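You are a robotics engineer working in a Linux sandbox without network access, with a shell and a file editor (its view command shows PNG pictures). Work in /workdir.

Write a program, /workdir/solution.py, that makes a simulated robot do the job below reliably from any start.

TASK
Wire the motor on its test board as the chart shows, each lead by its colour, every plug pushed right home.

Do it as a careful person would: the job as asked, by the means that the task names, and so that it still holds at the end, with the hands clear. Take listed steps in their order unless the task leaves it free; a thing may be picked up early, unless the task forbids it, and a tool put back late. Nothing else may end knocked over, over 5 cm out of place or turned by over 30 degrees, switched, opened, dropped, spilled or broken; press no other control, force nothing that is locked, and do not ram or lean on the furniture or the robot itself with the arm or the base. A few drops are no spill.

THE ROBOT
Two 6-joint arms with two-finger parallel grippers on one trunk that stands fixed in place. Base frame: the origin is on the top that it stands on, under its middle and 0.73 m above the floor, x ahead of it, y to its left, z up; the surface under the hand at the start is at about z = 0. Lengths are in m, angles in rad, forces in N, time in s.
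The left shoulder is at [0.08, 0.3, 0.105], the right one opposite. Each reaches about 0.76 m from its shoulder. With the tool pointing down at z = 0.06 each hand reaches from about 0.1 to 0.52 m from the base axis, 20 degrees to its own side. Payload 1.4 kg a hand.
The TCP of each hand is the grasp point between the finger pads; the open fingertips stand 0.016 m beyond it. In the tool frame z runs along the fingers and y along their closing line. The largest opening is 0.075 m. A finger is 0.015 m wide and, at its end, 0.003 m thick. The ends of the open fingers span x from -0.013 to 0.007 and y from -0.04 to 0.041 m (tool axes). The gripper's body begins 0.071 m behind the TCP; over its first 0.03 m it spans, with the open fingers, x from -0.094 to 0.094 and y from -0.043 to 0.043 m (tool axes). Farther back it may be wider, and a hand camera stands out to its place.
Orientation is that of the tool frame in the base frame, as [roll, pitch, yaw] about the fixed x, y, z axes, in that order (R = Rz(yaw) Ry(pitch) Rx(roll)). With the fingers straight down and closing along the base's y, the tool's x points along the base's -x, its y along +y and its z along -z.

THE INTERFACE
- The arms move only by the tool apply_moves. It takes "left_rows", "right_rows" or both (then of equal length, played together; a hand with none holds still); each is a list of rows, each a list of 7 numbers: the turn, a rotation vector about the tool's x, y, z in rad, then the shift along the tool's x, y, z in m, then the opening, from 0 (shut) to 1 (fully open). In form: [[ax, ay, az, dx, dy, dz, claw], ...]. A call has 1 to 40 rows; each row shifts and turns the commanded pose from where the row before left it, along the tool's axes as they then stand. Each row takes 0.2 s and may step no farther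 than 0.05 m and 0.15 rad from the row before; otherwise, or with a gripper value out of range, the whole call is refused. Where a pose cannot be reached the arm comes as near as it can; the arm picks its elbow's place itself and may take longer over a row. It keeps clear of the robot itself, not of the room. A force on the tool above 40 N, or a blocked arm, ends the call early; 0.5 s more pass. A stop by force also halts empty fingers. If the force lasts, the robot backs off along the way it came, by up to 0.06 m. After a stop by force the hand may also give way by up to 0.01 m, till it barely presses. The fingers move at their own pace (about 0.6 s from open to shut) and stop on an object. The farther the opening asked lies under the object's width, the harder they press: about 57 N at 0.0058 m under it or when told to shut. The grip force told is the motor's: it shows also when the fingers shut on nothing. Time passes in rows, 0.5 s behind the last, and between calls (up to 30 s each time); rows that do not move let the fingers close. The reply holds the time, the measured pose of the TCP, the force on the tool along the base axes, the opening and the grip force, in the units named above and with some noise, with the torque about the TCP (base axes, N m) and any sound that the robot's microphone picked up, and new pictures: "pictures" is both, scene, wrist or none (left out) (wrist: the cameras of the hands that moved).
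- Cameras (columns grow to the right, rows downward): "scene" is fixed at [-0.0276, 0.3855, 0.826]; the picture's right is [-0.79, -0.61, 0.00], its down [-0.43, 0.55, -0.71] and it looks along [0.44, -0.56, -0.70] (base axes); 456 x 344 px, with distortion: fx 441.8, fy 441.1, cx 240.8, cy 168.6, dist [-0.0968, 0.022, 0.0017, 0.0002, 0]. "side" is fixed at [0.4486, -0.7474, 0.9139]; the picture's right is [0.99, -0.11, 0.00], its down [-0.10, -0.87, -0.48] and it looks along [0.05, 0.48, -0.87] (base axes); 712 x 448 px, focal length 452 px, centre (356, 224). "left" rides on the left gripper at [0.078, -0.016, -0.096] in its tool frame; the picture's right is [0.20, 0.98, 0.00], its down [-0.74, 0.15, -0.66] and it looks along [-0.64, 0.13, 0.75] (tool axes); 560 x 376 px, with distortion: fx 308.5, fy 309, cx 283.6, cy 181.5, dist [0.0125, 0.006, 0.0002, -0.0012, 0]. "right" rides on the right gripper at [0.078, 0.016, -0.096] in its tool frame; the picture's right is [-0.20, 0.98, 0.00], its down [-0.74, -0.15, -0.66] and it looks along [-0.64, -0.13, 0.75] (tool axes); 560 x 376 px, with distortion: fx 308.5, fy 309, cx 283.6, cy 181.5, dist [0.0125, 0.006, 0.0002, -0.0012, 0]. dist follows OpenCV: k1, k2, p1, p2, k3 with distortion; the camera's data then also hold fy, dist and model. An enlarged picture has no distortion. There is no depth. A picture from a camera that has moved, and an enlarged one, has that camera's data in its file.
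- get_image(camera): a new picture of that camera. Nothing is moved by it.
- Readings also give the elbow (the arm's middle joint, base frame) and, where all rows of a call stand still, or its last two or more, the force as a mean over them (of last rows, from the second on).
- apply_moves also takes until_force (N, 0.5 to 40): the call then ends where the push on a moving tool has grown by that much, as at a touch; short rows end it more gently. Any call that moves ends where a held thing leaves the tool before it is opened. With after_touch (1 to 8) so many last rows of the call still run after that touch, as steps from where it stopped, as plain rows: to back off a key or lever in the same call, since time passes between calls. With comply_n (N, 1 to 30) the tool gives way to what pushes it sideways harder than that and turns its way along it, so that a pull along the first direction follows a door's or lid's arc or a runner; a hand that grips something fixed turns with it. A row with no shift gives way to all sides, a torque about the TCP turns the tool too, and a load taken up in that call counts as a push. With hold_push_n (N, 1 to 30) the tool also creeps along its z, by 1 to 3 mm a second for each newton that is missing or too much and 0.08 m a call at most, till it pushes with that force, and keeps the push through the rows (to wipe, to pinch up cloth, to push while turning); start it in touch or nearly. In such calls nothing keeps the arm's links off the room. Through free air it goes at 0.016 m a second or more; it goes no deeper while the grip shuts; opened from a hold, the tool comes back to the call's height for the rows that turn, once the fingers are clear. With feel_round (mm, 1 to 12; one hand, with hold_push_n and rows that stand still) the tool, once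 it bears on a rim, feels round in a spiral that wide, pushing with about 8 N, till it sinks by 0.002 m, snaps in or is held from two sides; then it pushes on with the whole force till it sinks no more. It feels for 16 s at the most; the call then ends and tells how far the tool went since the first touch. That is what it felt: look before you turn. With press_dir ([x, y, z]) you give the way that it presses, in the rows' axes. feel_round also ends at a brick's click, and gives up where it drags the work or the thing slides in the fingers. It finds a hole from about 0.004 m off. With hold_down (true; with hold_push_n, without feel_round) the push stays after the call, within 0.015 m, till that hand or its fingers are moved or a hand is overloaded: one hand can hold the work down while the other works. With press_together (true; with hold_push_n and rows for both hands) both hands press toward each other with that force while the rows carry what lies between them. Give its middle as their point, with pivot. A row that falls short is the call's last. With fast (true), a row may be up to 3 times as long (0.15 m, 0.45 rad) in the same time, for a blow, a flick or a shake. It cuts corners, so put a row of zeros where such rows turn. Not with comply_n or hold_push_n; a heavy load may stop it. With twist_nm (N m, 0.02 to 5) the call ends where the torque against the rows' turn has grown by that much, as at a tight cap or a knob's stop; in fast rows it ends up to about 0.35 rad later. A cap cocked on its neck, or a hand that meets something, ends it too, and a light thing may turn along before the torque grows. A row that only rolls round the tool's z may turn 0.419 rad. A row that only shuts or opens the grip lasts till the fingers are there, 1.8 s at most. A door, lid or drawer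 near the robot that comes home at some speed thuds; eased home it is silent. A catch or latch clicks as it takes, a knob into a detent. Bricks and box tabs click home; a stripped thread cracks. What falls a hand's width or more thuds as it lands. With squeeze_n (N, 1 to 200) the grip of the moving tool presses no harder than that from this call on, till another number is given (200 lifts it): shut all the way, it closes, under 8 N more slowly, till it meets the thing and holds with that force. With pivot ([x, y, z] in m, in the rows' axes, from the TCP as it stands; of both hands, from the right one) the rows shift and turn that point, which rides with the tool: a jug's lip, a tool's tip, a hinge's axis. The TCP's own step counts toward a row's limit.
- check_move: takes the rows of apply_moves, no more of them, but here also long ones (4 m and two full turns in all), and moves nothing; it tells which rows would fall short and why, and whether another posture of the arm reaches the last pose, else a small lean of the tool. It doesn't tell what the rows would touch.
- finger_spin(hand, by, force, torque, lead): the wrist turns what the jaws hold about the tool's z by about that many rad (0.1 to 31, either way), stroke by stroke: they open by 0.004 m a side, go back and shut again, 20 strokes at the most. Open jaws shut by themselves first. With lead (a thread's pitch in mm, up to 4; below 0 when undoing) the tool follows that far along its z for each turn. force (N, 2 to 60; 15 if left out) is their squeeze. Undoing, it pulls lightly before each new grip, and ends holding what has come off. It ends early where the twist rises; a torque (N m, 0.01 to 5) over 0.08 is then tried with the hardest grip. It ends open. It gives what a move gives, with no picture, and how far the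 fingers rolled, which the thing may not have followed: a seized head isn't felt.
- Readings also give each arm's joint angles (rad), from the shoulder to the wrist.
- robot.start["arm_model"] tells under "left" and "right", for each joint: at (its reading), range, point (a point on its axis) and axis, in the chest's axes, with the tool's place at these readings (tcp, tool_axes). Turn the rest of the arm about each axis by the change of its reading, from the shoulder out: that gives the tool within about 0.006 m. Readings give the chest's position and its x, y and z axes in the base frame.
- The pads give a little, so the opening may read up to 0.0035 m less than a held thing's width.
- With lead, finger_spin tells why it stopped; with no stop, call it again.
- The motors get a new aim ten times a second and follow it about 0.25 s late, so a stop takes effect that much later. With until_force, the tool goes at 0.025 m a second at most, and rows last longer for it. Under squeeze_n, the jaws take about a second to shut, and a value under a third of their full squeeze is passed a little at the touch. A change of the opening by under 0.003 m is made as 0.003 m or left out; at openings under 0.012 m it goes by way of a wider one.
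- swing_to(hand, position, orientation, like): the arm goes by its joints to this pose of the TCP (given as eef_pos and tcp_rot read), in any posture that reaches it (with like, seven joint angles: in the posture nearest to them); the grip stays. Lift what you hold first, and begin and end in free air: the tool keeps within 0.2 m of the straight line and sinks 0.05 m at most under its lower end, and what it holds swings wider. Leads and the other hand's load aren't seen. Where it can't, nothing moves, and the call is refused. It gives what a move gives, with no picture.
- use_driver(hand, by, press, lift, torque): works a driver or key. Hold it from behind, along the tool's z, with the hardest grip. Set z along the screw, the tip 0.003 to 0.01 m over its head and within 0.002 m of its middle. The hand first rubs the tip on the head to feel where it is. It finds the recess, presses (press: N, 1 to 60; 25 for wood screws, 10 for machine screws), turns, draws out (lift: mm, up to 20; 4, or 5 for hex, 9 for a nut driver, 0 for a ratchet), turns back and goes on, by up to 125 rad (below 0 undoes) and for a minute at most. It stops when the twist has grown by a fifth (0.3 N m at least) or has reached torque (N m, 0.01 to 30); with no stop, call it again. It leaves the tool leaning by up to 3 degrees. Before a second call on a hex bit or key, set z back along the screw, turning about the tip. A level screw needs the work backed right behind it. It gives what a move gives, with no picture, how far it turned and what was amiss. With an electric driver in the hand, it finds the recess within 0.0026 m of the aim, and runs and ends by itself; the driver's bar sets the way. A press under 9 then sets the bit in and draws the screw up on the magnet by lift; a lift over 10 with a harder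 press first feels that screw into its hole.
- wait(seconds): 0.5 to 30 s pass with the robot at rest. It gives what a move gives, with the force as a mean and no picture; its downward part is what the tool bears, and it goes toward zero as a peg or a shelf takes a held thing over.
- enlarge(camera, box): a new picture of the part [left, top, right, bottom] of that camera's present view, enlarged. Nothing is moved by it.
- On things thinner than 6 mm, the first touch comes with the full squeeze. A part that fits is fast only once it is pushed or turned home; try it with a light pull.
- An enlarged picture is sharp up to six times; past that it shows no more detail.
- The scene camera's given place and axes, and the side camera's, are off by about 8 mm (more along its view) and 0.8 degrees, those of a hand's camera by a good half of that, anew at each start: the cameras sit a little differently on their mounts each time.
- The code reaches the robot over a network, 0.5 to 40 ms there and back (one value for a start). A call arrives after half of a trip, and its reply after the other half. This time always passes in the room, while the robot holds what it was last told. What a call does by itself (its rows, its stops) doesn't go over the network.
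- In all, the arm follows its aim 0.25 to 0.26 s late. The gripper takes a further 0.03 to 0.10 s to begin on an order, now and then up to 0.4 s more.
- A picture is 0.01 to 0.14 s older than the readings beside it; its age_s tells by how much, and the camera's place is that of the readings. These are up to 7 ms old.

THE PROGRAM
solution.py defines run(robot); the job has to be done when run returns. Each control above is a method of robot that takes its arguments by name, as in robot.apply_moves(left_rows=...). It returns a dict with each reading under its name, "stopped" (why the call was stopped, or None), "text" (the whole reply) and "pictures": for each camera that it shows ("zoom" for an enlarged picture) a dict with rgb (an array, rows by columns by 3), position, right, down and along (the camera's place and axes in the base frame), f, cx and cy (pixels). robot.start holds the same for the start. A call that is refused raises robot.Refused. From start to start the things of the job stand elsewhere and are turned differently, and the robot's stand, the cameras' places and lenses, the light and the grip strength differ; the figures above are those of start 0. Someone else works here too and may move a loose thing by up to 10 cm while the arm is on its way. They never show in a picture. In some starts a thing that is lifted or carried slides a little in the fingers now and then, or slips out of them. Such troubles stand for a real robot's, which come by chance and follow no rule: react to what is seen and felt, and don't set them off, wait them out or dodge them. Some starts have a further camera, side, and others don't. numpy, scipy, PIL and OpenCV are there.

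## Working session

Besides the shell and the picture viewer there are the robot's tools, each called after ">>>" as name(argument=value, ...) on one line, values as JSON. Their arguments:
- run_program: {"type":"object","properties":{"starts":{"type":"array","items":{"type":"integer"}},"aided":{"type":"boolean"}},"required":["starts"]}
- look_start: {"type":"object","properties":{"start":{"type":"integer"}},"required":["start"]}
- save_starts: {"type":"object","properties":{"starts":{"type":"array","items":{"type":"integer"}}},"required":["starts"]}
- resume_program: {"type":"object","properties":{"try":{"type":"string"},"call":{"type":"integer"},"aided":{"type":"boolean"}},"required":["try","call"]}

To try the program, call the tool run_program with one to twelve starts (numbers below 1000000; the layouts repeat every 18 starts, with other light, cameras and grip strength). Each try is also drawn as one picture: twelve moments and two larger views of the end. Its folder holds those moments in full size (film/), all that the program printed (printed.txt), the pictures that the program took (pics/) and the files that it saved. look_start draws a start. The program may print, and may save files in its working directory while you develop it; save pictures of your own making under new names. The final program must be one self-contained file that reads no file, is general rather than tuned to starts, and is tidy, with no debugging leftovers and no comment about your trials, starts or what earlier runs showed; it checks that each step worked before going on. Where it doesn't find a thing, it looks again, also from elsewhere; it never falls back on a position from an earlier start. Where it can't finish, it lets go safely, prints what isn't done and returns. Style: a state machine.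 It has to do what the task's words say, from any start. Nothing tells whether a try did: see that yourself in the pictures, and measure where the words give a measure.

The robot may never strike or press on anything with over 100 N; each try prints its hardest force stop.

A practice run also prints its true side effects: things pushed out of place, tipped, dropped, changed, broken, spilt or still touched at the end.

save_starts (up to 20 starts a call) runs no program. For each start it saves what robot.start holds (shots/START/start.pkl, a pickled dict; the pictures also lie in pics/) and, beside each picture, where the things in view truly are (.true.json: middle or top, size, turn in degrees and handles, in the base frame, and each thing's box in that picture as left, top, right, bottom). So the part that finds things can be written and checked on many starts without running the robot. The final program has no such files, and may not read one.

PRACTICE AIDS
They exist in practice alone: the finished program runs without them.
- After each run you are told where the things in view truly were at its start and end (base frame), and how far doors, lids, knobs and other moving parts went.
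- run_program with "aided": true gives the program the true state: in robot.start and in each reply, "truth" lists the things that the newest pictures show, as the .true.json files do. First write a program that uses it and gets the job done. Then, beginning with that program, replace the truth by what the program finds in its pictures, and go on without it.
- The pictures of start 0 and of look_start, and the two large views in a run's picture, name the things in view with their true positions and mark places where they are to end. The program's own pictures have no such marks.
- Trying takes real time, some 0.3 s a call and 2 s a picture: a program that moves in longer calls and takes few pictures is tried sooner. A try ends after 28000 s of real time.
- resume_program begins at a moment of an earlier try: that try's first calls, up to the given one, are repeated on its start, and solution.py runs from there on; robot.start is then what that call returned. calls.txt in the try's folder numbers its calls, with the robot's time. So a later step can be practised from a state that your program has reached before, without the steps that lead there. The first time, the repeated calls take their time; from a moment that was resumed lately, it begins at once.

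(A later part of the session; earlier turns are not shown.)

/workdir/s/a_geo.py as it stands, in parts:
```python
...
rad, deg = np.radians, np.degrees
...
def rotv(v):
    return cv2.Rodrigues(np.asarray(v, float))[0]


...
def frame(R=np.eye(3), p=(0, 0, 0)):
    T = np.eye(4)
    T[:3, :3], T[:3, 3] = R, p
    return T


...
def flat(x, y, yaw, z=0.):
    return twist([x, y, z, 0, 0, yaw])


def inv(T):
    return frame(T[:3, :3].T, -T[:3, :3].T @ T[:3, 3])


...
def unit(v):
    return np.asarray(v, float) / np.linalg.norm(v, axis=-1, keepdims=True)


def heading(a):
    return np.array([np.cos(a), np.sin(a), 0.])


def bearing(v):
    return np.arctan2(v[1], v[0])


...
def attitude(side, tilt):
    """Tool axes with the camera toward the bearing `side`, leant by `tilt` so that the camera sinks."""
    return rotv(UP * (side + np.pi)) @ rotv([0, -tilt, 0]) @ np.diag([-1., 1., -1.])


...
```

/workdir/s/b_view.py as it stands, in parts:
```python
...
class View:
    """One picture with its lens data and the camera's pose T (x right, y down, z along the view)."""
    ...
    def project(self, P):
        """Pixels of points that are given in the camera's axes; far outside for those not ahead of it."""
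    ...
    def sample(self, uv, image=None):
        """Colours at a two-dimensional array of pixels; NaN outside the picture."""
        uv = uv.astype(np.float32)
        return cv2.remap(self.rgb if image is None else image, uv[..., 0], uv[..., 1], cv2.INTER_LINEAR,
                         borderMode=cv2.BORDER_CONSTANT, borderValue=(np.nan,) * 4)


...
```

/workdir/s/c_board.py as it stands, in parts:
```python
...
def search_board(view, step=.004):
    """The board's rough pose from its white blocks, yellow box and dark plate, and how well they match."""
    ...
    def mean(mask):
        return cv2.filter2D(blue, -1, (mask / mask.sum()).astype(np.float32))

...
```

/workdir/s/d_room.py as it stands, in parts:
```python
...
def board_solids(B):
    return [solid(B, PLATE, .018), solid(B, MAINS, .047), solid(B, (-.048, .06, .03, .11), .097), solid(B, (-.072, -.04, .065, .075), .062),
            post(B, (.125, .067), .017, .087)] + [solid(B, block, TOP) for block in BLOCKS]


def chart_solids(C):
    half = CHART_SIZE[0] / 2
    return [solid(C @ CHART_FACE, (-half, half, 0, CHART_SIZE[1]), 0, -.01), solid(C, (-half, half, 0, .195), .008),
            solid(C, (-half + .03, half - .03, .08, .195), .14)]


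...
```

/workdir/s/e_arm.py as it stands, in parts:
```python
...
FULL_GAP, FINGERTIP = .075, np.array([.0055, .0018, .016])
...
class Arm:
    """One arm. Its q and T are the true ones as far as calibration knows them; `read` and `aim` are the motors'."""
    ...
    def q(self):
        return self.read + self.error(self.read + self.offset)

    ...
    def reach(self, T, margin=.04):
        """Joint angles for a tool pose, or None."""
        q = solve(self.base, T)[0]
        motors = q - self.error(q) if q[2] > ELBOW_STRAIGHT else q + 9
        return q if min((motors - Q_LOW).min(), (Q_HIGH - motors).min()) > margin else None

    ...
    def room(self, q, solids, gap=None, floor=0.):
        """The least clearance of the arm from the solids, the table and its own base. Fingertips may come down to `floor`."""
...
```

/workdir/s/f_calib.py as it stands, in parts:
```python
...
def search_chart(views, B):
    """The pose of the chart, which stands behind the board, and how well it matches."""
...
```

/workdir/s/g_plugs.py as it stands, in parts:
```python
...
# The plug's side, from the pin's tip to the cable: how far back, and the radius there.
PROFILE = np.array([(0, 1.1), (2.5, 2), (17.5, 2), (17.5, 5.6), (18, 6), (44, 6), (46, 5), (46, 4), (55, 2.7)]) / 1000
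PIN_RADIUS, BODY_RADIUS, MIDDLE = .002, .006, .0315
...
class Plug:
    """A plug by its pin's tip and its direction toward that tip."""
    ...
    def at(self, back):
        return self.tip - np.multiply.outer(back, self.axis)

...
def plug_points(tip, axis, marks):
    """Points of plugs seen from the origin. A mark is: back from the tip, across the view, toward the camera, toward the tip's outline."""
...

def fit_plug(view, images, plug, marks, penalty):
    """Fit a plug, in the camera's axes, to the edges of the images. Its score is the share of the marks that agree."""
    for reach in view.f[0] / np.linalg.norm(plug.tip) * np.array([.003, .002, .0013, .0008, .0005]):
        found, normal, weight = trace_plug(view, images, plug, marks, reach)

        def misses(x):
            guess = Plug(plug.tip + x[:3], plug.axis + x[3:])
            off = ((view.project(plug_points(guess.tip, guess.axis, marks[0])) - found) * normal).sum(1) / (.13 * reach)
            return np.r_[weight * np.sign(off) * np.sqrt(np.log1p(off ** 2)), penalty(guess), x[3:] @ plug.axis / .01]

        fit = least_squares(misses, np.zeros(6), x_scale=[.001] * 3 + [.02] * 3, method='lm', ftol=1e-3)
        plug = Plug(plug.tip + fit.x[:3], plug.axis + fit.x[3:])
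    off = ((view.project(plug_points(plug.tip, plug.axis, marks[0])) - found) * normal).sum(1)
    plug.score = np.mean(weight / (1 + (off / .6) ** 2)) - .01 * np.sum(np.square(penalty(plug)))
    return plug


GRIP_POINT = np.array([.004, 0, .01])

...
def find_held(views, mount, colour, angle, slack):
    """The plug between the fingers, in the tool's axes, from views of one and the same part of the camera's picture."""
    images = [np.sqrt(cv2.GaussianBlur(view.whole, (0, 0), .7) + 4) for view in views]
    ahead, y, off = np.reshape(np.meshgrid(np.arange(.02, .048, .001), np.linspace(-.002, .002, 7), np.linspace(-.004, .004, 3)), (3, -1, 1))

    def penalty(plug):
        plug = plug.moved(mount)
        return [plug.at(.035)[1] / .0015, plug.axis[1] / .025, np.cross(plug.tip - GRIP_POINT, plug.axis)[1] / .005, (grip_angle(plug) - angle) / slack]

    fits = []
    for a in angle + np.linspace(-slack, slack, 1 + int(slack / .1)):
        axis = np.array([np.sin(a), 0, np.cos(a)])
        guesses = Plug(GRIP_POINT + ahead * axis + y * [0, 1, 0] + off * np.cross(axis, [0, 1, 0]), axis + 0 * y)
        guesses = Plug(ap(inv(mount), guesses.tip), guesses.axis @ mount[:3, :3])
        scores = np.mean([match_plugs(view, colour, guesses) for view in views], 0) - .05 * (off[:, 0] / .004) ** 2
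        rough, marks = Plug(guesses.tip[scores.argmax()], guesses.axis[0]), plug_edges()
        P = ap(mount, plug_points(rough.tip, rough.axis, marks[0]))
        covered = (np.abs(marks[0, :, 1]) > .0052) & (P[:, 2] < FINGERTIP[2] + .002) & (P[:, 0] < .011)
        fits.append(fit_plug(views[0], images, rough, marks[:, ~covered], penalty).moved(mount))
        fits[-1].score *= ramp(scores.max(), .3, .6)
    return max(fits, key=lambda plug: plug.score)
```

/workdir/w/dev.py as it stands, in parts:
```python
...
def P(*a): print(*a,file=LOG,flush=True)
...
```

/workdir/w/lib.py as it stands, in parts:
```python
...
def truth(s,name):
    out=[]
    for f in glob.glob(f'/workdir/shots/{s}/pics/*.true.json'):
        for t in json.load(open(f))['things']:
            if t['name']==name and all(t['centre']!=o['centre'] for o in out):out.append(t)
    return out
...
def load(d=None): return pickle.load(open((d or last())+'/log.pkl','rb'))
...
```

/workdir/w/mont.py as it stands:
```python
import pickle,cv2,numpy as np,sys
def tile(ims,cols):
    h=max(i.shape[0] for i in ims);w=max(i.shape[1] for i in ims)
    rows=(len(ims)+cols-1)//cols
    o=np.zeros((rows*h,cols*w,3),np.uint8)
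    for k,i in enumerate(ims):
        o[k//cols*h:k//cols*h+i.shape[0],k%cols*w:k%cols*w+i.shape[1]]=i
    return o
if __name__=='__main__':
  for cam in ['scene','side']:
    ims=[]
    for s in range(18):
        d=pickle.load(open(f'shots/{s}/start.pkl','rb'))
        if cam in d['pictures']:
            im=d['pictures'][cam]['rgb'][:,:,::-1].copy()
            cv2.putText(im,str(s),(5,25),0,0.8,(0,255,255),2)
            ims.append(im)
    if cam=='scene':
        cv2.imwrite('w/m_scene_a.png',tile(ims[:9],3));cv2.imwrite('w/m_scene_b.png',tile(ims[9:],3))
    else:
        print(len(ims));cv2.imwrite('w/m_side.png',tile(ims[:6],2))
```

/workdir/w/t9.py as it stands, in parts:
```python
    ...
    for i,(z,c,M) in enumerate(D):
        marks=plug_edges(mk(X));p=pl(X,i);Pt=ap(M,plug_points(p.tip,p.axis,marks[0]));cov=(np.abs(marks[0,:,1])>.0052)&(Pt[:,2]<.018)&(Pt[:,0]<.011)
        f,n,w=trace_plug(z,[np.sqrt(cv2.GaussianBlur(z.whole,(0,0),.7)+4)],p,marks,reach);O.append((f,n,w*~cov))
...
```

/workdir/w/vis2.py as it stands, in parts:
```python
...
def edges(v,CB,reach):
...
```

View /workdir/w/a.png

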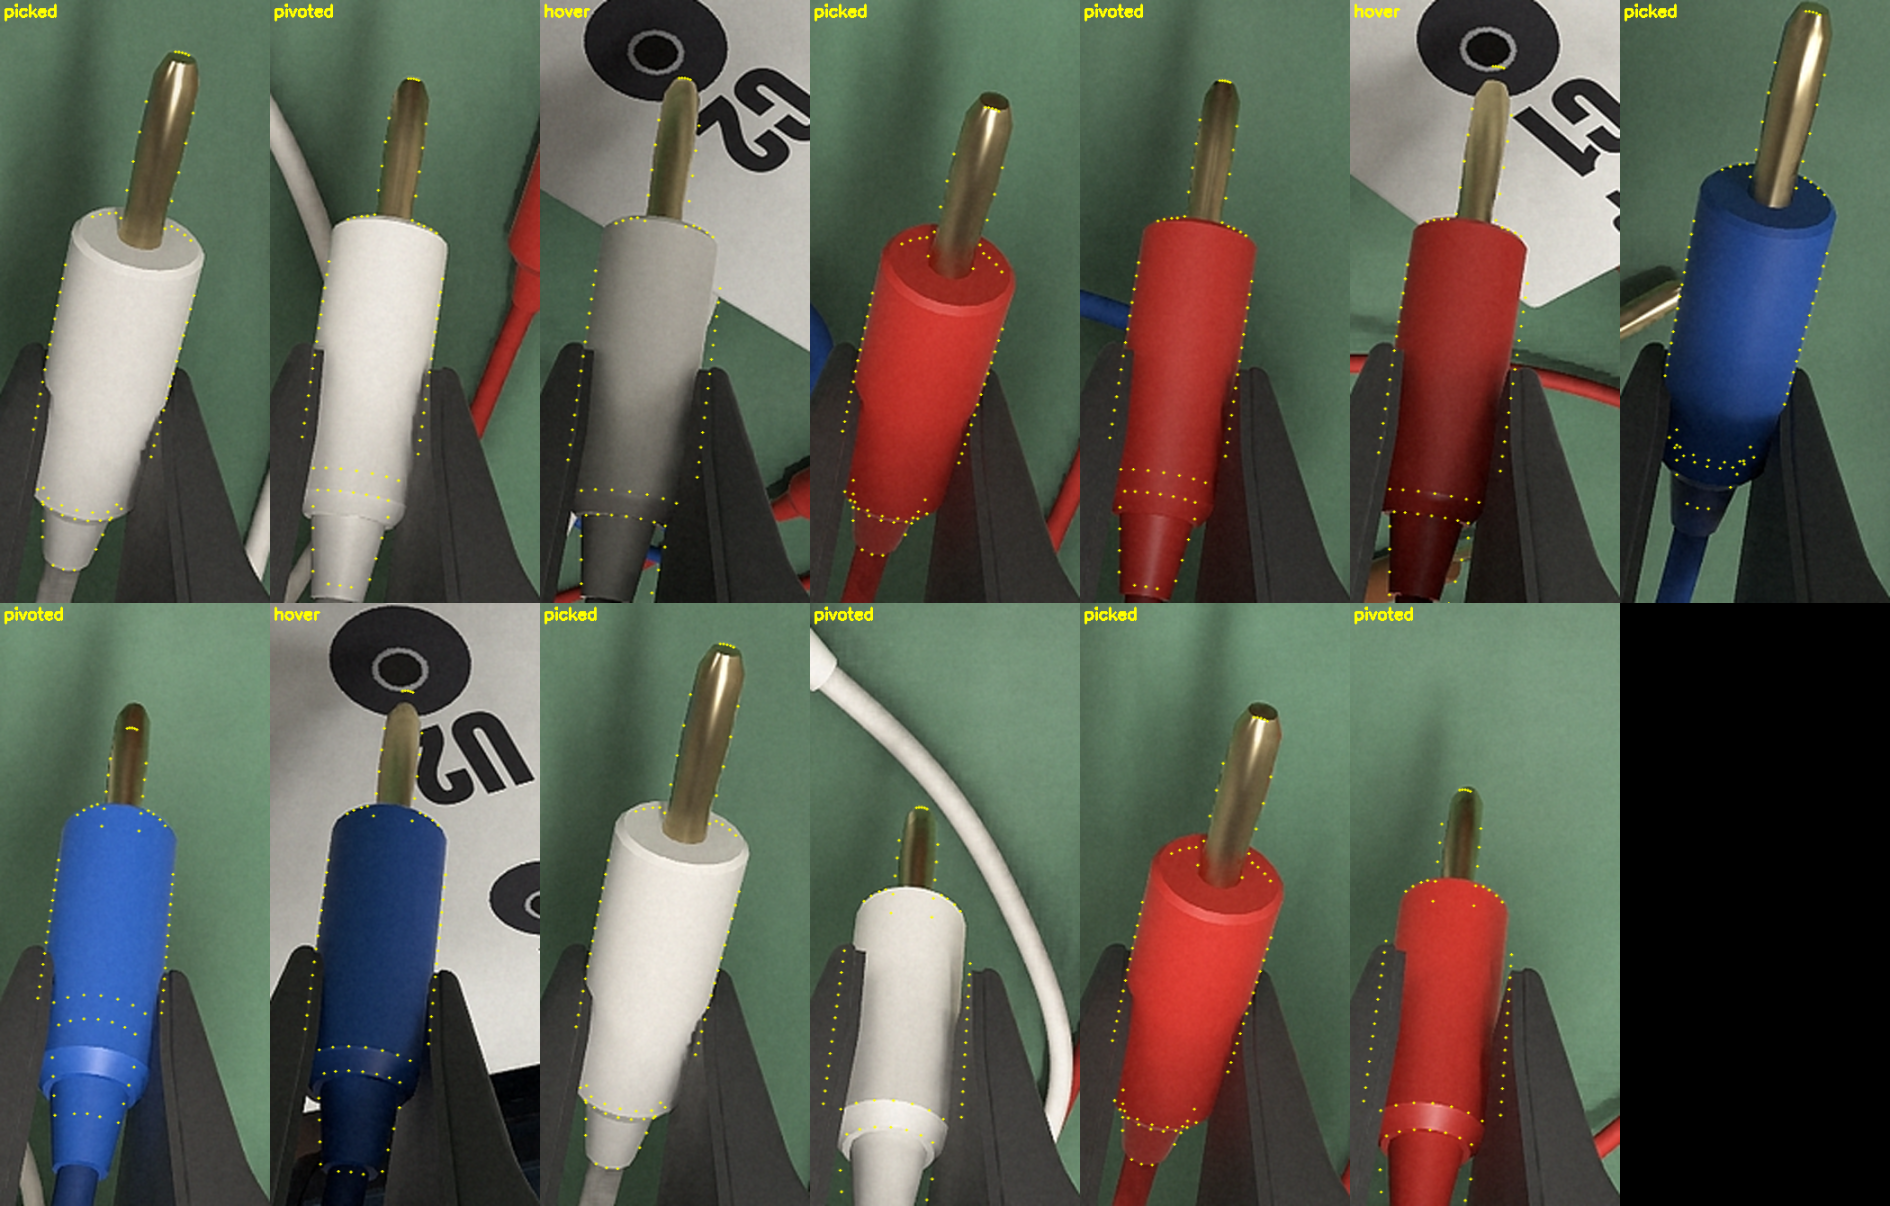

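```bash
cd /workdir; python3 - <<'E'
p='s/g_plugs.py';s=open(p).read()
s=s.replace("[(0, 1.1), (2.5, 2), (17.5, 2), (17.5, 5.6), (18, 6), (44, 6), (46, 5), (46, 4), (55, 2.7)]","[(0, 1.), (2.5, 1.9), (17, 1.9), (17, 5.5), (17.5, 6), (45, 6), (47, 4.45), (47, 3.8), (55, 2.6)]")
s=s.replace("GRIP_POINT = np.array([.004, 0, .01])","GRIP_POINT = np.array([-.003, 0, .01])").replace("np.arange(.02, .048, .001)","np.arange(.026, .05, .001)").replace("1 + int(slack / .1)","1 + int(slack / .07)")
s=s.replace("(P[:, 2] < FINGERTIP[2] + .002) & (P[:, 0] < .011)","(P[:, 2] < FINGERTIP[2] + .005) & (P[:, 0] < .012)")
open(p,'w').write(s)
E
sed -i 's/Pt\[:,2\]<.018/Pt[:,2]<.021/' w/t9.py
BA=1 python3 w/t9.py runs/021_start13 runs/022_start13
```

```text
picked [39.2 -0.1 10.3] 90.1 -0.4 0.75 ahead 42.2 off 0.4 0.79
pivoted [22.8  0.4 42. ] 40.8 0.4 0.74 ahead 41.1 off 1.4 1.08
hover [22.8  0.4 42.2] 42.3 0.2 0.65 ahead 41.2 off 2.6 0.63
picked [38.5  0.1  3.8] 99.6 0.0 0.76 ahead 41.9 off 0.8 0.68
pivoted [22.1  0.7 43.2] 41.8 0.7 0.75 ahead 41.5 off 3.4 0.69
hover [22.2  0.6 43. ] 42.2 0.6 0.72 ahead 41.4 off 3.5 0.67
picked [43.2  0.  10.5] 90.7 -0.3 0.78 ahead 46.2 off 1.1 0.67
pivoted [18.2  0.4 46.1] 24.5 0.3 0.81 ahead 41.7 off -4.3 0.68
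hover [18.1  0.6 49.6] 23.3 0.6 0.55 ahead 44.7 off -3.7 0.66
picked [39.6 -0.2  9. ] 92.1 -0.8 0.61 ahead 42.6 off 0.6 0.69
pivoted [ 5.2  0.2 45.7] 14.2 0.3 0.57 ahead 36.6 off 0.8 0.66
picked [37.1  0.4  5.3] 98.6 0.3 0.76 ahead 40.3 off 1.3 0.75
pivoted [ 6.5  0.6 48.5] 20.2 0.6 0.7 ahead 39.4 off 4.4 0.68
8 98.61416101820069 [[0.0, 1.04], [2.5, 1.9], [16.7, 1.9], [16.7, 5.49], [17.2, 6.0], [44.65, 6.0], [46.76, 4.4], [46.76, 3.86], [54.86, 2.55]]
6 123.01273543913469 [[0.0, 0.93], [2.5, 1.9], [16.73, 1.9], [16.73, 5.47], [17.23, 6.0], [44.66, 6.0], [46.76, 4.41], [46.76, 3.84], [54.82, 2.54]]
4 170.67003858737544 [[0.0, 0.94], [2.5, 1.9], [16.77, 1.9], [16.77, 5.48], [17.27, 6.0], [44.71, 6.0], [46.8, 4.43], [46.8, 3.79], [54.85, 2.56]]
3 208.4741640182428 [[0.0, 1.02], [2.5, 1.9], [16.74, 1.9], [16.74, 5.48], [17.24, 6.0], [44.65, 6.0], [46.74, 4.47], [46.74, 3.78], [54.79, 2.56]]
3 213.27607038769486 [[0.0, 1.03], [2.5, 1.9], [16.74, 1.9], [16.74, 5.49], [17.24, 6.0], [44.67, 6.0], [46.76, 4.47], [46.76, 3.77], [54.8, 2.57]]
2.5 239.02895916792102 [[0.0, 1.05], [2.5, 1.9], [16.73, 1.9], [16.73, 5.48], [17.23, 6.0], [44.66, 6.0], [46.75, 4.48], [46.75, 3.77], [54.79, 2.57]]
[39.  -0.1 10.6] 89.6 -0.3
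[22.8  0.4 41.8] 42.1 0.2
[23.1  0.4 41.5] 42.0 0.3
[38.1  0.2  4.7] 99.0 0.1
[22.2  0.7 42.9] 43.0 0.6
[22.3  0.7 43. ] 43.6 0.6
[43.2  0.1 10.5] 90.3 -0.2
[18.2  0.4 46. ] 25.0 0.3
[18.2  0.9 49.5] 23.9 1.3
[39.5 -0.2  9.1] 91.7 -0.7
[ 4.9  0.3 46.3] 14.8 0.3
[36.8  0.4  5.8] 98.0 0.3
[ 6.2  0.7 48.9] 21.0 0.6
```

View /workdir/w/a.png

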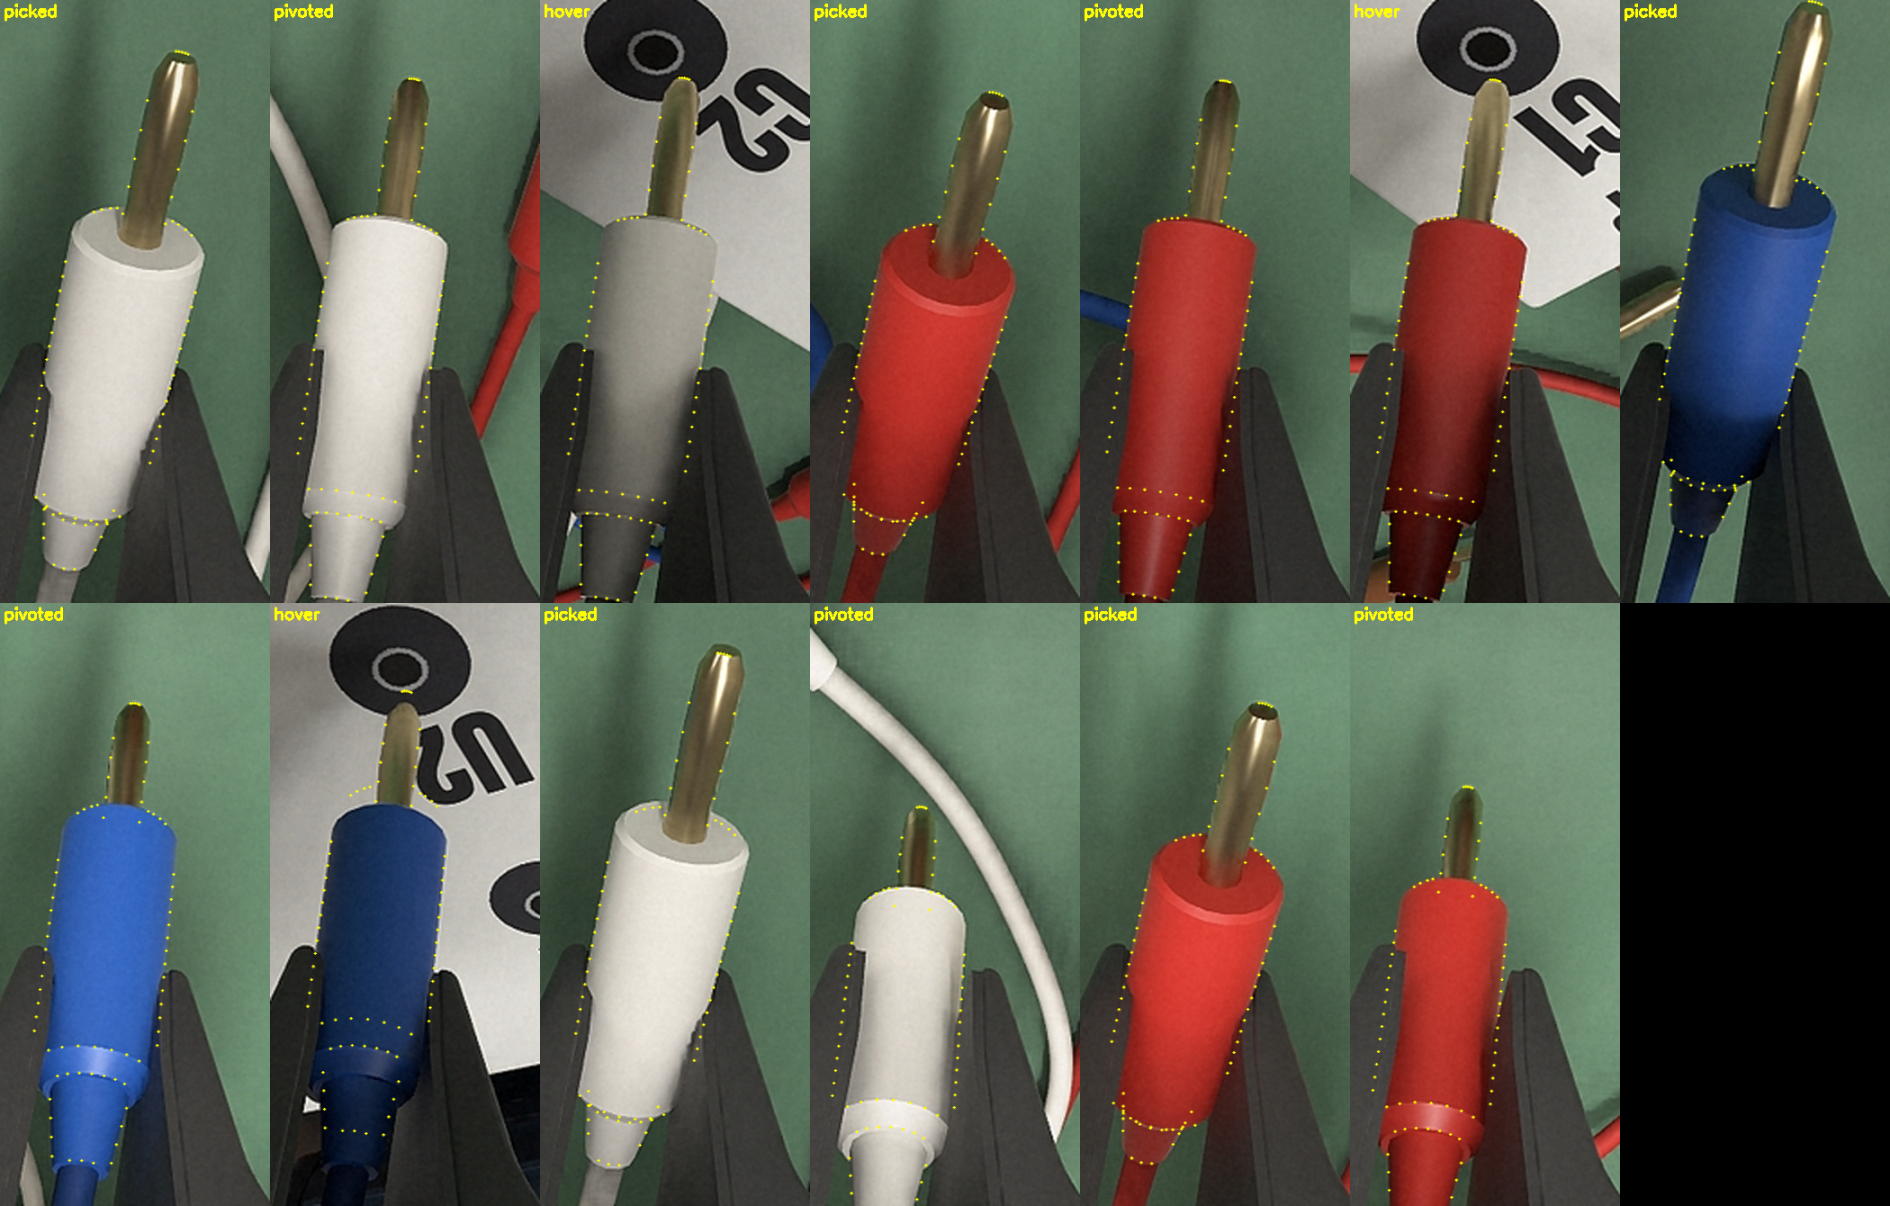

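```bash
cd /workdir; python3 - <<'E'
p='s/g_plugs.py';s=open(p).read()
s=s.replace("[(0, 1.), (2.5, 1.9), (17, 1.9), (17, 5.5), (17.5, 6), (45, 6), (47, 4.45), (47, 3.8), (55, 2.6)]","[(0, 1), (2.5, 1.9), (16.8, 1.9), (16.8, 5.5), (17.3, 6), (44.7, 6), (46.8, 4.5), (46.8, 3.8), (54.8, 2.6)]")
s=s.replace('''def fit_plug(view, images, plug, marks, penalty):''','''def slide_plug(view, images, plug, marks):
    """The plug moved along its axis to where the images show the most of its edges."""
    tips = plug.at(np.arange(-.006, .006, .0002))
    uv, beside = (view.project(plug_points(tips, plug.axis + 0 * tips, m)) for m in marks)
    step = 1.5 * unit(beside - uv) @ [[0, 1], [-1, 0]]
    slopes = [np.linalg.norm(view.sample(uv + step, image) - view.sample(uv - step, image), axis=2) for image in images]
    return Plug(tips[np.sqrt(np.minimum(np.nan_to_num(slopes), 1.5)).mean((0, 2)).argmax()], plug.axis)


def fit_plug(view, images, plug, marks, penalty):''')
s=s.replace('''    for reach in view.f[0] / np.linalg.norm(plug.tip) * np.array([.003, .002, .0013, .0008, .0005]):
''','''    for k, reach in enumerate(view.f[0] / np.linalg.norm(plug.tip) * np.array([.003, .002, .0013, .0008, .0005])):
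        if k == 1:
            plug = slide_plug(view, images, plug, marks)
''')
open(p,'w').write(s)
E
python3 w/t9.py runs/021_start13 runs/022_start13
cat > w/t10.py <<'E'
exec(open('w/lib.py').read())
class Rb:pass
def grasps(arm,plug,S):
    out=[]
    for flip in(0,np.pi):
      for yaw in(0,-15,15):
        for side in range(-50,51,5):
          for tilt in range(-40,61,10):
            out.append((abs(side)*1.5+abs(tilt)*.7+abs(yaw)*2+5*(flip>0),flip,yaw,side,tilt))
    for c,flip,yaw,side,tilt in sorted(out):
        a=bearing(plug.axis)+rad(yaw);R=rotv(heading(a)*rad(side))@attitude(a+flip,rad(tilt));q=arm.reach(frame(R,plug.at(.036)-R@GRIP_POINT))
        if q is not None and arm.room(q,S,.026,-.02)>.008:return f'{"pc"[int(flip>0)]}{yaw:+d}/{side:+d}/{tilt:+d}'
    return '-----'
for s in range(18):
    rb=Rb();rb.start=d=pickle.load(open(f'shots/{s}/start.pkl','rb'));v=View(d['pictures']['scene']);sc,B=search_board(v)
    t=truth(s,'motor test board');B0=B
    sc,C=search_chart([v],B)
    if t:B=flat(*t[0]['centre'][:2],rad(t[0]['yaw']));C=B@inv(B0)@C
    t=truth(s,'wiring chart')
    if t:C1=flat(*t[0]['centre'][:2],rad(t[0]['yaw']))@flat(0,-.0965,0);e=(inv(C1)@C);print('   chart err',e[:2,3],deg(bearing(e[:,0])).round(1));B=C1@inv(C)@B;C=C1
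    S=np.array(board_solids(B)+chart_solids(C));arms=sorted([Arm(rb,h) for h in('left','right')],key=lambda a:np.linalg.norm(a.base-B[:3,3]));o=[]
    for c in('green','brown','red'):
        ps=truth(s,c+' plug');l=truth(s,c+' lead')
        for p in ps:
            ax=unit((np.mean([q['centre'] for q in ps],0)-l[0]['centre'])*[1,1,0]) if l else -B[:3,0]
            pl=Plug(np.array(p['centre'])+.0275*ax,ax);o.append(c[0]+' '+grasps(arms[0],pl,S)+('|'+grasps(arms[1],pl,S) if arms[0].hand=='left' and c!='red' else ''))
    print(s,arms[0].hand[0],round(sc,2),'  '.join(o))
E
python3 w/t10.py
```

```text
picked [39.1 -0.1 10.4] 89.7 -0.3 0.83 ahead 42.1 off 0.2 0.95
pivoted [22.9  0.4 41.8] 41.9 0.3 0.74 ahead 40.9 off 1.9 0.69
hover [23.1  0.4 41.4] 41.8 0.3 0.7 ahead 40.8 off 1.5 0.69
picked [38.1  0.2  4.5] 99.1 0.1 0.77 ahead 41.5 off 1.1 0.71
pivoted [22.2  0.6 42.9] 42.8 0.6 0.78 ahead 41.3 off 3.9 0.73
hover [22.3  0.6 43. ] 43.5 0.6 0.75 ahead 41.3 off 4.4 0.73
picked [43.3 -0.  10.3] 90.5 -0.3 0.84 ahead 46.3 off 0.7 0.68
pivoted [18.2  0.4 46.1] 25.1 0.3 0.83 ahead 41.7 off -3.8 0.69
hover [17.9  0.4 46.9] 25.8 0.2 0.72 ahead 42.3 off -2.8 0.69
picked [40.1 -0.   9.9] 89.7 -0.3 0.82 ahead 43.1 off -0.3 0.78
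pivoted [ 5.   0.3 46.1] 14.7 0.4 0.61 ahead 36.9 off 1.4 0.66
picked [36.8  0.4  5.8] 98.1 0.3 0.77 ahead 40.0 off 1.4 0.73
pivoted [ 6.3  0.7 48.9] 20.9 0.6 0.71 ahead 39.6 off 5.2 0.77
0 r 0.73 g p+0/-35/-10  g p+15/-50/+0  b p+0/+5/+30  b p+0/+0/+40  r p+0/-5/+0  r p+0/-10/+0
1 l 0.62 g p+0/-15/+30|p+0/+0/-20  g p+0/-40/+10|p+0/+0/-20  b p+0/+0/+30|p+0/+0/+0  b p+0/+0/+40|p+0/+0/+0  r p+0/+0/+0  r p+0/-5/+0
   chart err [-0.0105  0.0229] -0.9
2 l 0.58 g p+0/-30/+10|p+0/+0/-10  g p+0/-45/+0|p+0/+0/-10  b p+0/+0/+40|p+0/+0/+0  b p+0/-5/+40|p+0/+0/+0  r p+0/-15/+0  r p+0/+0/+20
3 r 0.83 g p+0/-20/+10  g p+0/-35/+10  b p+0/+10/+30  b p+0/+0/+30  r p+0/-5/+0  r p+0/-10/+0
   chart err [-0.0146  0.0191] 1.0
4 l 0.72 g p+0/-20/+20|p+0/+0/-20  g p+0/-40/+0|p+0/+0/-20  b p+0/+0/+30|p+0/+0/+0  b p+0/+0/+40|p+0/+0/+0  r p+0/-10/+10  r p+0/+5/+20
5 r 0.88 g p+0/-20/+10  g p+0/-35/+0  b p+0/-5/+10  b p+0/-5/+20  r p+0/-5/+0  r p+0/-15/+0
   chart err [-0.0009 -0.0008] 0.9
6 r 0.85 g c+0/+0/+10  g c+0/-10/+10  b p+0/+0/+0  b p+0/+0/+0  r p+0/+0/+0  r p+0/+0/+0
   chart err [0.0068 0.0089] -0.4
7 r 0.9 g p+0/-30/+20  g p+0/-45/+10  b p+0/+0/+30  b c+0/-10/-10  r p+0/-10/+0  r p+0/-15/+0
8 l 0.83 g -----|c+0/+0/+20  g -----|c+0/+0/+20  b p+0/-10/+40|p+0/+0/+0  b p+0/-20/+40|p+0/+0/+0  r p+0/-10/+20  r p+0/-15/+20
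9 l 0.79 g p+0/-45/+0|c+0/+0/+20  g -----|c+0/+0/+20  b p+0/+0/+30|c+0/+0/+10  b p+0/-10/+20|c+0/+0/+0  r p+0/+0/+40  r p+0/-5/+40
10 l 0.75 g p+0/-25/+30|p+0/+0/+0  g p+0/-45/+20|p+0/+0/+0  b p+0/+0/+30|p+0/+0/+0  b p+0/+0/+40|p+0/+0/+0  r p+0/+0/+10  r p+0/+0/+20
   chart err [-0.0036  0.0017] -1.1
11 l 0.67 g p+0/-35/+20|p+0/+0/-10  g p+15/-45/+30|p+0/-10/-10  b p+0/+0/+30|p+0/+0/+0  b p+0/+0/+40|p+0/+0/+0  r p+0/+0/+0  r c+0/+0/+0
12 l 0.78 g -----|c+0/+0/+30  g -----|c+0/+0/+40  b p+0/+0/+10|p+0/+0/-10  b p+0/-10/+10|p+0/+0/+0  r p+0/+0/+30  r p+0/-15/+30
13 l 0.78 g p+0/-5/+40|p+0/+0/+0  g p+0/-15/+40|p+0/+0/+0  b p+0/+0/+30|p+0/+0/+0  b p+0/+0/+40|p+0/+0/+0  r p+0/-5/+10  r p+0/-15/+0
   chart err [-0.0022 -0.0066] -0.3
14 l 0.64 g p+0/-35/+0|c+0/+0/+20  g c-15/-35/+20|p+0/+0/-20  b p+0/+0/+20|c+0/+0/+0  b p+0/+0/+30|p+0/+0/+0  r p+0/+0/+30  r p+0/+0/+30
15 l 0.79 g -----|c+0/-10/+0  g -----|p+0/-20/+0  b p+0/-10/+40|p+0/+0/+0  b p+0/-20/+40|p+0/+0/+0  r p+0/+0/+20  r p+0/-15/+20
16 l 0.77 g c+0/-45/-10|p+0/+0/+0  g -----|p+0/+0/-20  b c+0/-15/-30|c+0/+0/+0  b c+0/-25/-20|c+0/+0/+0  r p+0/+0/+40  r p+0/-15/+40
   chart err [ 0.0021 -0.0042] 1.0
17 l 0.72 g p+0/-20/+20|c+0/+0/+20  g p+0/-35/+10|c+0/+0/+20  b p+0/+0/+30|c+0/+0/+0  b p+0/+0/+40|c+0/+0/+0  r p+0/+0/+10  r p+0/+0/+20
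```

```bash
cd /workdir; wc -l s/*.py w/*.py; cat s/a_geo.py s/b_view.py
```

```text
   109 s/a_geo.py
    70 s/b_view.py
   144 s/c_board.py
    43 s/d_room.py
   234 s/e_arm.py
   102 s/f_calib.py
   157 s/g_plugs.py
    21 w/b2.py
    27 w/ba.py
    14 w/base.py
    25 w/c1.py
    16 w/dev.py
    21 w/e1.py
    23 w/e2.py
    21 w/e3.py
     9 w/e4.py
    40 w/ex.py
    61 w/ex2.py
    20 w/k1.py
    16 w/k2.py
    12 w/k3.py
    10 w/k4.py
    33 w/kin.py
    22 w/lib.py
     1 w/model.py
    21 w/mont.py
     8 w/t.py
     7 w/t1.py
    27 w/t10.py
    14 w/t2.py
    23 w/t3.py
    26 w/t4.py
    11 w/t5.py
    22 w/t6.py
     7 w/t7.py
     2 w/t8.py
    29 w/t9.py
   128 w/vis.py
   118 w/vis2.py
    56 w/x1.py
    16 w/x2.py
    79 w/x3.py
    27 w/x4.py
    70 w/xbase.py
  1942 total
import numpy as np
import cv2
from scipy import ndimage as ndi
from scipy.optimize import least_squares
from scipy.spatial.transform import Rotation as Rot

UP = np.array([0., 0., 1.])
rad, deg = np.radians, np.degrees


# ---------------------------------------------------------------- geometry
def rotv(v):
    return cv2.Rodrigues(np.asarray(v, float))[0]


def logr(R):
    return Rot.from_matrix(R).as_rotvec()


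def frame(R=np.eye(3), p=(0, 0, 0)):
    T = np.eye(4)
    T[:3, :3], T[:3, 3] = R, p
    return T


def twist(x):
    return frame(rotv(x[3:6]), x[:3])


def flat(x, y, yaw, z=0.):
    return twist([x, y, z, 0, 0, yaw])


def inv(T):
    return frame(T[:3, :3].T, -T[:3, :3].T @ T[:3, 3])


def ap(T, P):
    return np.asarray(P) @ T[:3, :3].T + T[:3, 3]


def shifted(T, d):
    return frame(T[:3, :3], T[:3, 3] + d)


def unit(v):
    return np.asarray(v, float) / np.linalg.norm(v, axis=-1, keepdims=True)


def heading(a):
    return np.array([np.cos(a), np.sin(a), 0.])


def bearing(v):
    return np.arctan2(v[1], v[0])


def wrap(a):
    return (a + np.pi) % (2 * np.pi) - np.pi


def ramp(x, a, b):
    return np.clip((x - a) / (b - a), 0, 1)


def attitude(side, tilt):
    """Tool axes with the camera toward the bearing `side`, leant by `tilt` so that the camera sinks."""
    return rotv(UP * (side + np.pi)) @ rotv([0, -tilt, 0]) @ np.diag([-1., 1., -1.])


# -------------------------------------------------------------- kinematics
SHOULDER, UPPER, FORE, WRIST = (.02, .105), .264, (.245, .06), .074
FLANGE = frame([[0, 0, 1], [0, 1, 0], [-1, 0, 0]], (.1663, 0, -.044))
LINKS = np.array([(0, 0, 0), (SHOULDER[0], 0, SHOULDER[1]), (0, 0, UPPER), (FORE[0], 0, FORE[1]), (WRIST, 0, 0), (0, 0, 0)])
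AXES = np.eye(3)[[2, 1, 1, 1, 2, 0]]
Q_LOW = np.array([-2.58, -1.535, -1.535, -1.535, -1.535, -2.059])
Q_HIGH = np.array([2.58, 2.059, 1.483, 1.535, 1.535, 2.059])
ELBOW_STRAIGHT = -.9
STIFFNESS = np.array([80., 80., 80., 15., 10., 10.])


def chain(base, q):
    """Tool pose, joint places and joint axes at the joint angles q."""
    R, p, places, axes = np.eye(3), np.array(base, float), [], []
    for link, axis, angle in zip(LINKS, AXES, q):
        p = p + R @ link
        places.append(p)
        axes.append(R @ axis)
        R = R @ rotv(axis * angle)
    return frame(R, p) @ FLANGE, np.array(places), np.array(axes)


def solve(base, T):
    """Joint angles for a tool pose, and the room left to the nearest limit (below 0: out of reach)."""
    x, z = T[:3, 0], T[:3, 2]
    w = T[:3, 3] - base - FLANGE[0, 3] * z + FLANGE[2, 3] * x
    yaw = bearing(w)
    out, left = heading(yaw), heading(yaw + np.pi / 2)
    side, pitch = np.arcsin(np.clip(z @ left, -1, 1)), np.arctan2(-z[2], z @ out)
    r = w @ out - WRIST * np.cos(pitch) - SHOULDER[0]
    h = w[2] + WRIST * np.sin(pitch) - SHOULDER[1]
    fore, span = np.hypot(*FORE), np.hypot(r, h)
    bend = np.arccos(np.clip((span ** 2 - UPPER ** 2 - fore ** 2) / (2 * UPPER * fore), -1, 1))
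    shoulder = np.arctan2(r, h) - np.arctan2(fore * np.sin(bend), UPPER + fore * np.cos(bend))
    elbow = bend - np.arctan2(*FORE)
    normal = out * np.sin(pitch) + UP * np.cos(pitch)
    roll = np.arctan2(x @ np.cross(normal, z), -x @ normal)
    q = np.array([yaw, shoulder, elbow, wrap(pitch - shoulder - elbow), side, roll])
    return q, min((q - Q_LOW).min(), (Q_HIGH - q).min(), 10 * (UPPER + fore - span))


# ---------------------------------------------------------------- pictures
class View:
    """One picture with its lens data and the camera's pose T (x right, y down, z along the view)."""

    def __init__(self, picture):
        self.rgb = self.whole = np.asarray(picture['rgb']).astype(np.float32)
        self.size = np.array(self.rgb.shape[1::-1])
        self.f = np.array([picture['f'], picture.get('fy', picture['f'])])
        self.centre = np.array([picture['cx'], picture['cy']])
        self.dist = np.array(picture.get('dist', np.zeros(5)), float)
        axes = np.c_[picture['right'], picture['down'], picture['along']]
        self.T = frame(Rot.from_matrix(axes).as_matrix(), picture['position'])

    def project(self, P):
        """Pixels of points that are given in the camera's axes; far outside for those not ahead of it."""
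        n = P[..., :2] / np.maximum(P[..., 2:], 1e-3)
        x, y = np.moveaxis(np.clip(n, -1.5, 1.5), -1, 0)
        r, (k1, k2, p1, p2, k3) = x * x + y * y, self.dist
        g = 1 + r * (k1 + r * (k2 + r * k3))
        bent = np.stack([x * g + 2 * p1 * x * y + p2 * (r + 2 * x * x), y * g + p1 * (r + 2 * y * y) + 2 * p2 * x * y], -1)
        return np.where(P[..., 2:] > .01, self.centre + self.f * bent, -1e3)

    def pixels(self, P):
        return self.project(ap(inv(self.T), P))

    def hide(self, groups):
        """Blank what lies behind groups of balls (place in the camera's axes and radius)."""
        mask = np.zeros(self.rgb.shape[:2], np.uint8)
        for balls in groups:
            rim = balls[:, None, :3] + balls[:, None, 3:] * np.array([heading(a) for a in np.arange(8) * np.pi / 4])
            cv2.fillConvexPoly(mask, cv2.convexHull(self.project(rim[rim[..., 2] > .01]).astype(np.int32)), 1)
        self.rgb = np.where(mask[..., None] > 0, np.float32(np.nan), self.whole)

    def holds(self, uv, margin=0):
        return ((uv >= margin) & (uv <= self.size - 1 - margin)).all(-1)

    def sample(self, uv, image=None):
        """Colours at a two-dimensional array of pixels; NaN outside the picture."""
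        uv = uv.astype(np.float32)
        return cv2.remap(self.rgb if image is None else image, uv[..., 0], uv[..., 1], cv2.INTER_LINEAR,
                         borderMode=cv2.BORDER_CONSTANT, borderValue=(np.nan,) * 4)


def grid(x0, x1, y0, y1, step, z):
    X, Y = np.meshgrid(np.arange(x0, x1, step), np.arange(y0, y1, step))
    return np.stack([X, Y, np.full_like(X, z)], -1)


# hue and its width in degrees, and the range over which the colour's strength comes to count
TINTS = dict(red=(-3, 14, .35, .6), brown=(-38, 16, .12, .24), blue=(128, 16, .3, .5), green=(-138, 16, .36, .54),
             gold=(-70, 22, .08, .18), yellow=(-85, 18, .6, 1.), wood=(-25, 22, .2, .35))


def likeness(rgb, colour):
    """How much each pixel looks like a colour, from 0 to 1."""
    rgb = np.nan_to_num(rgb)
    c, bright = np.log(rgb + 4), rgb.max(-1)
    a, b = c[..., 0] - c[..., 1] - .02, c[..., 2] - c[..., 1] + .06
    strength = np.hypot(a, b)
    if colour == 'white':
        return ramp(strength, .2, .1) * ramp(bright, 55, 85)
    hue, width, faint, full = TINTS[colour]
    like = ramp(np.abs(wrap(np.arctan2(b, a) - rad(hue))), rad(1.7 * width), rad(width)) * ramp(strength, faint, full)
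    if colour == 'brown':
        like *= ramp(strength, 1.1, .9)
    if colour == 'gold':
        like *= ramp(bright, 45, 90)
    return like.astype(np.float32)
```

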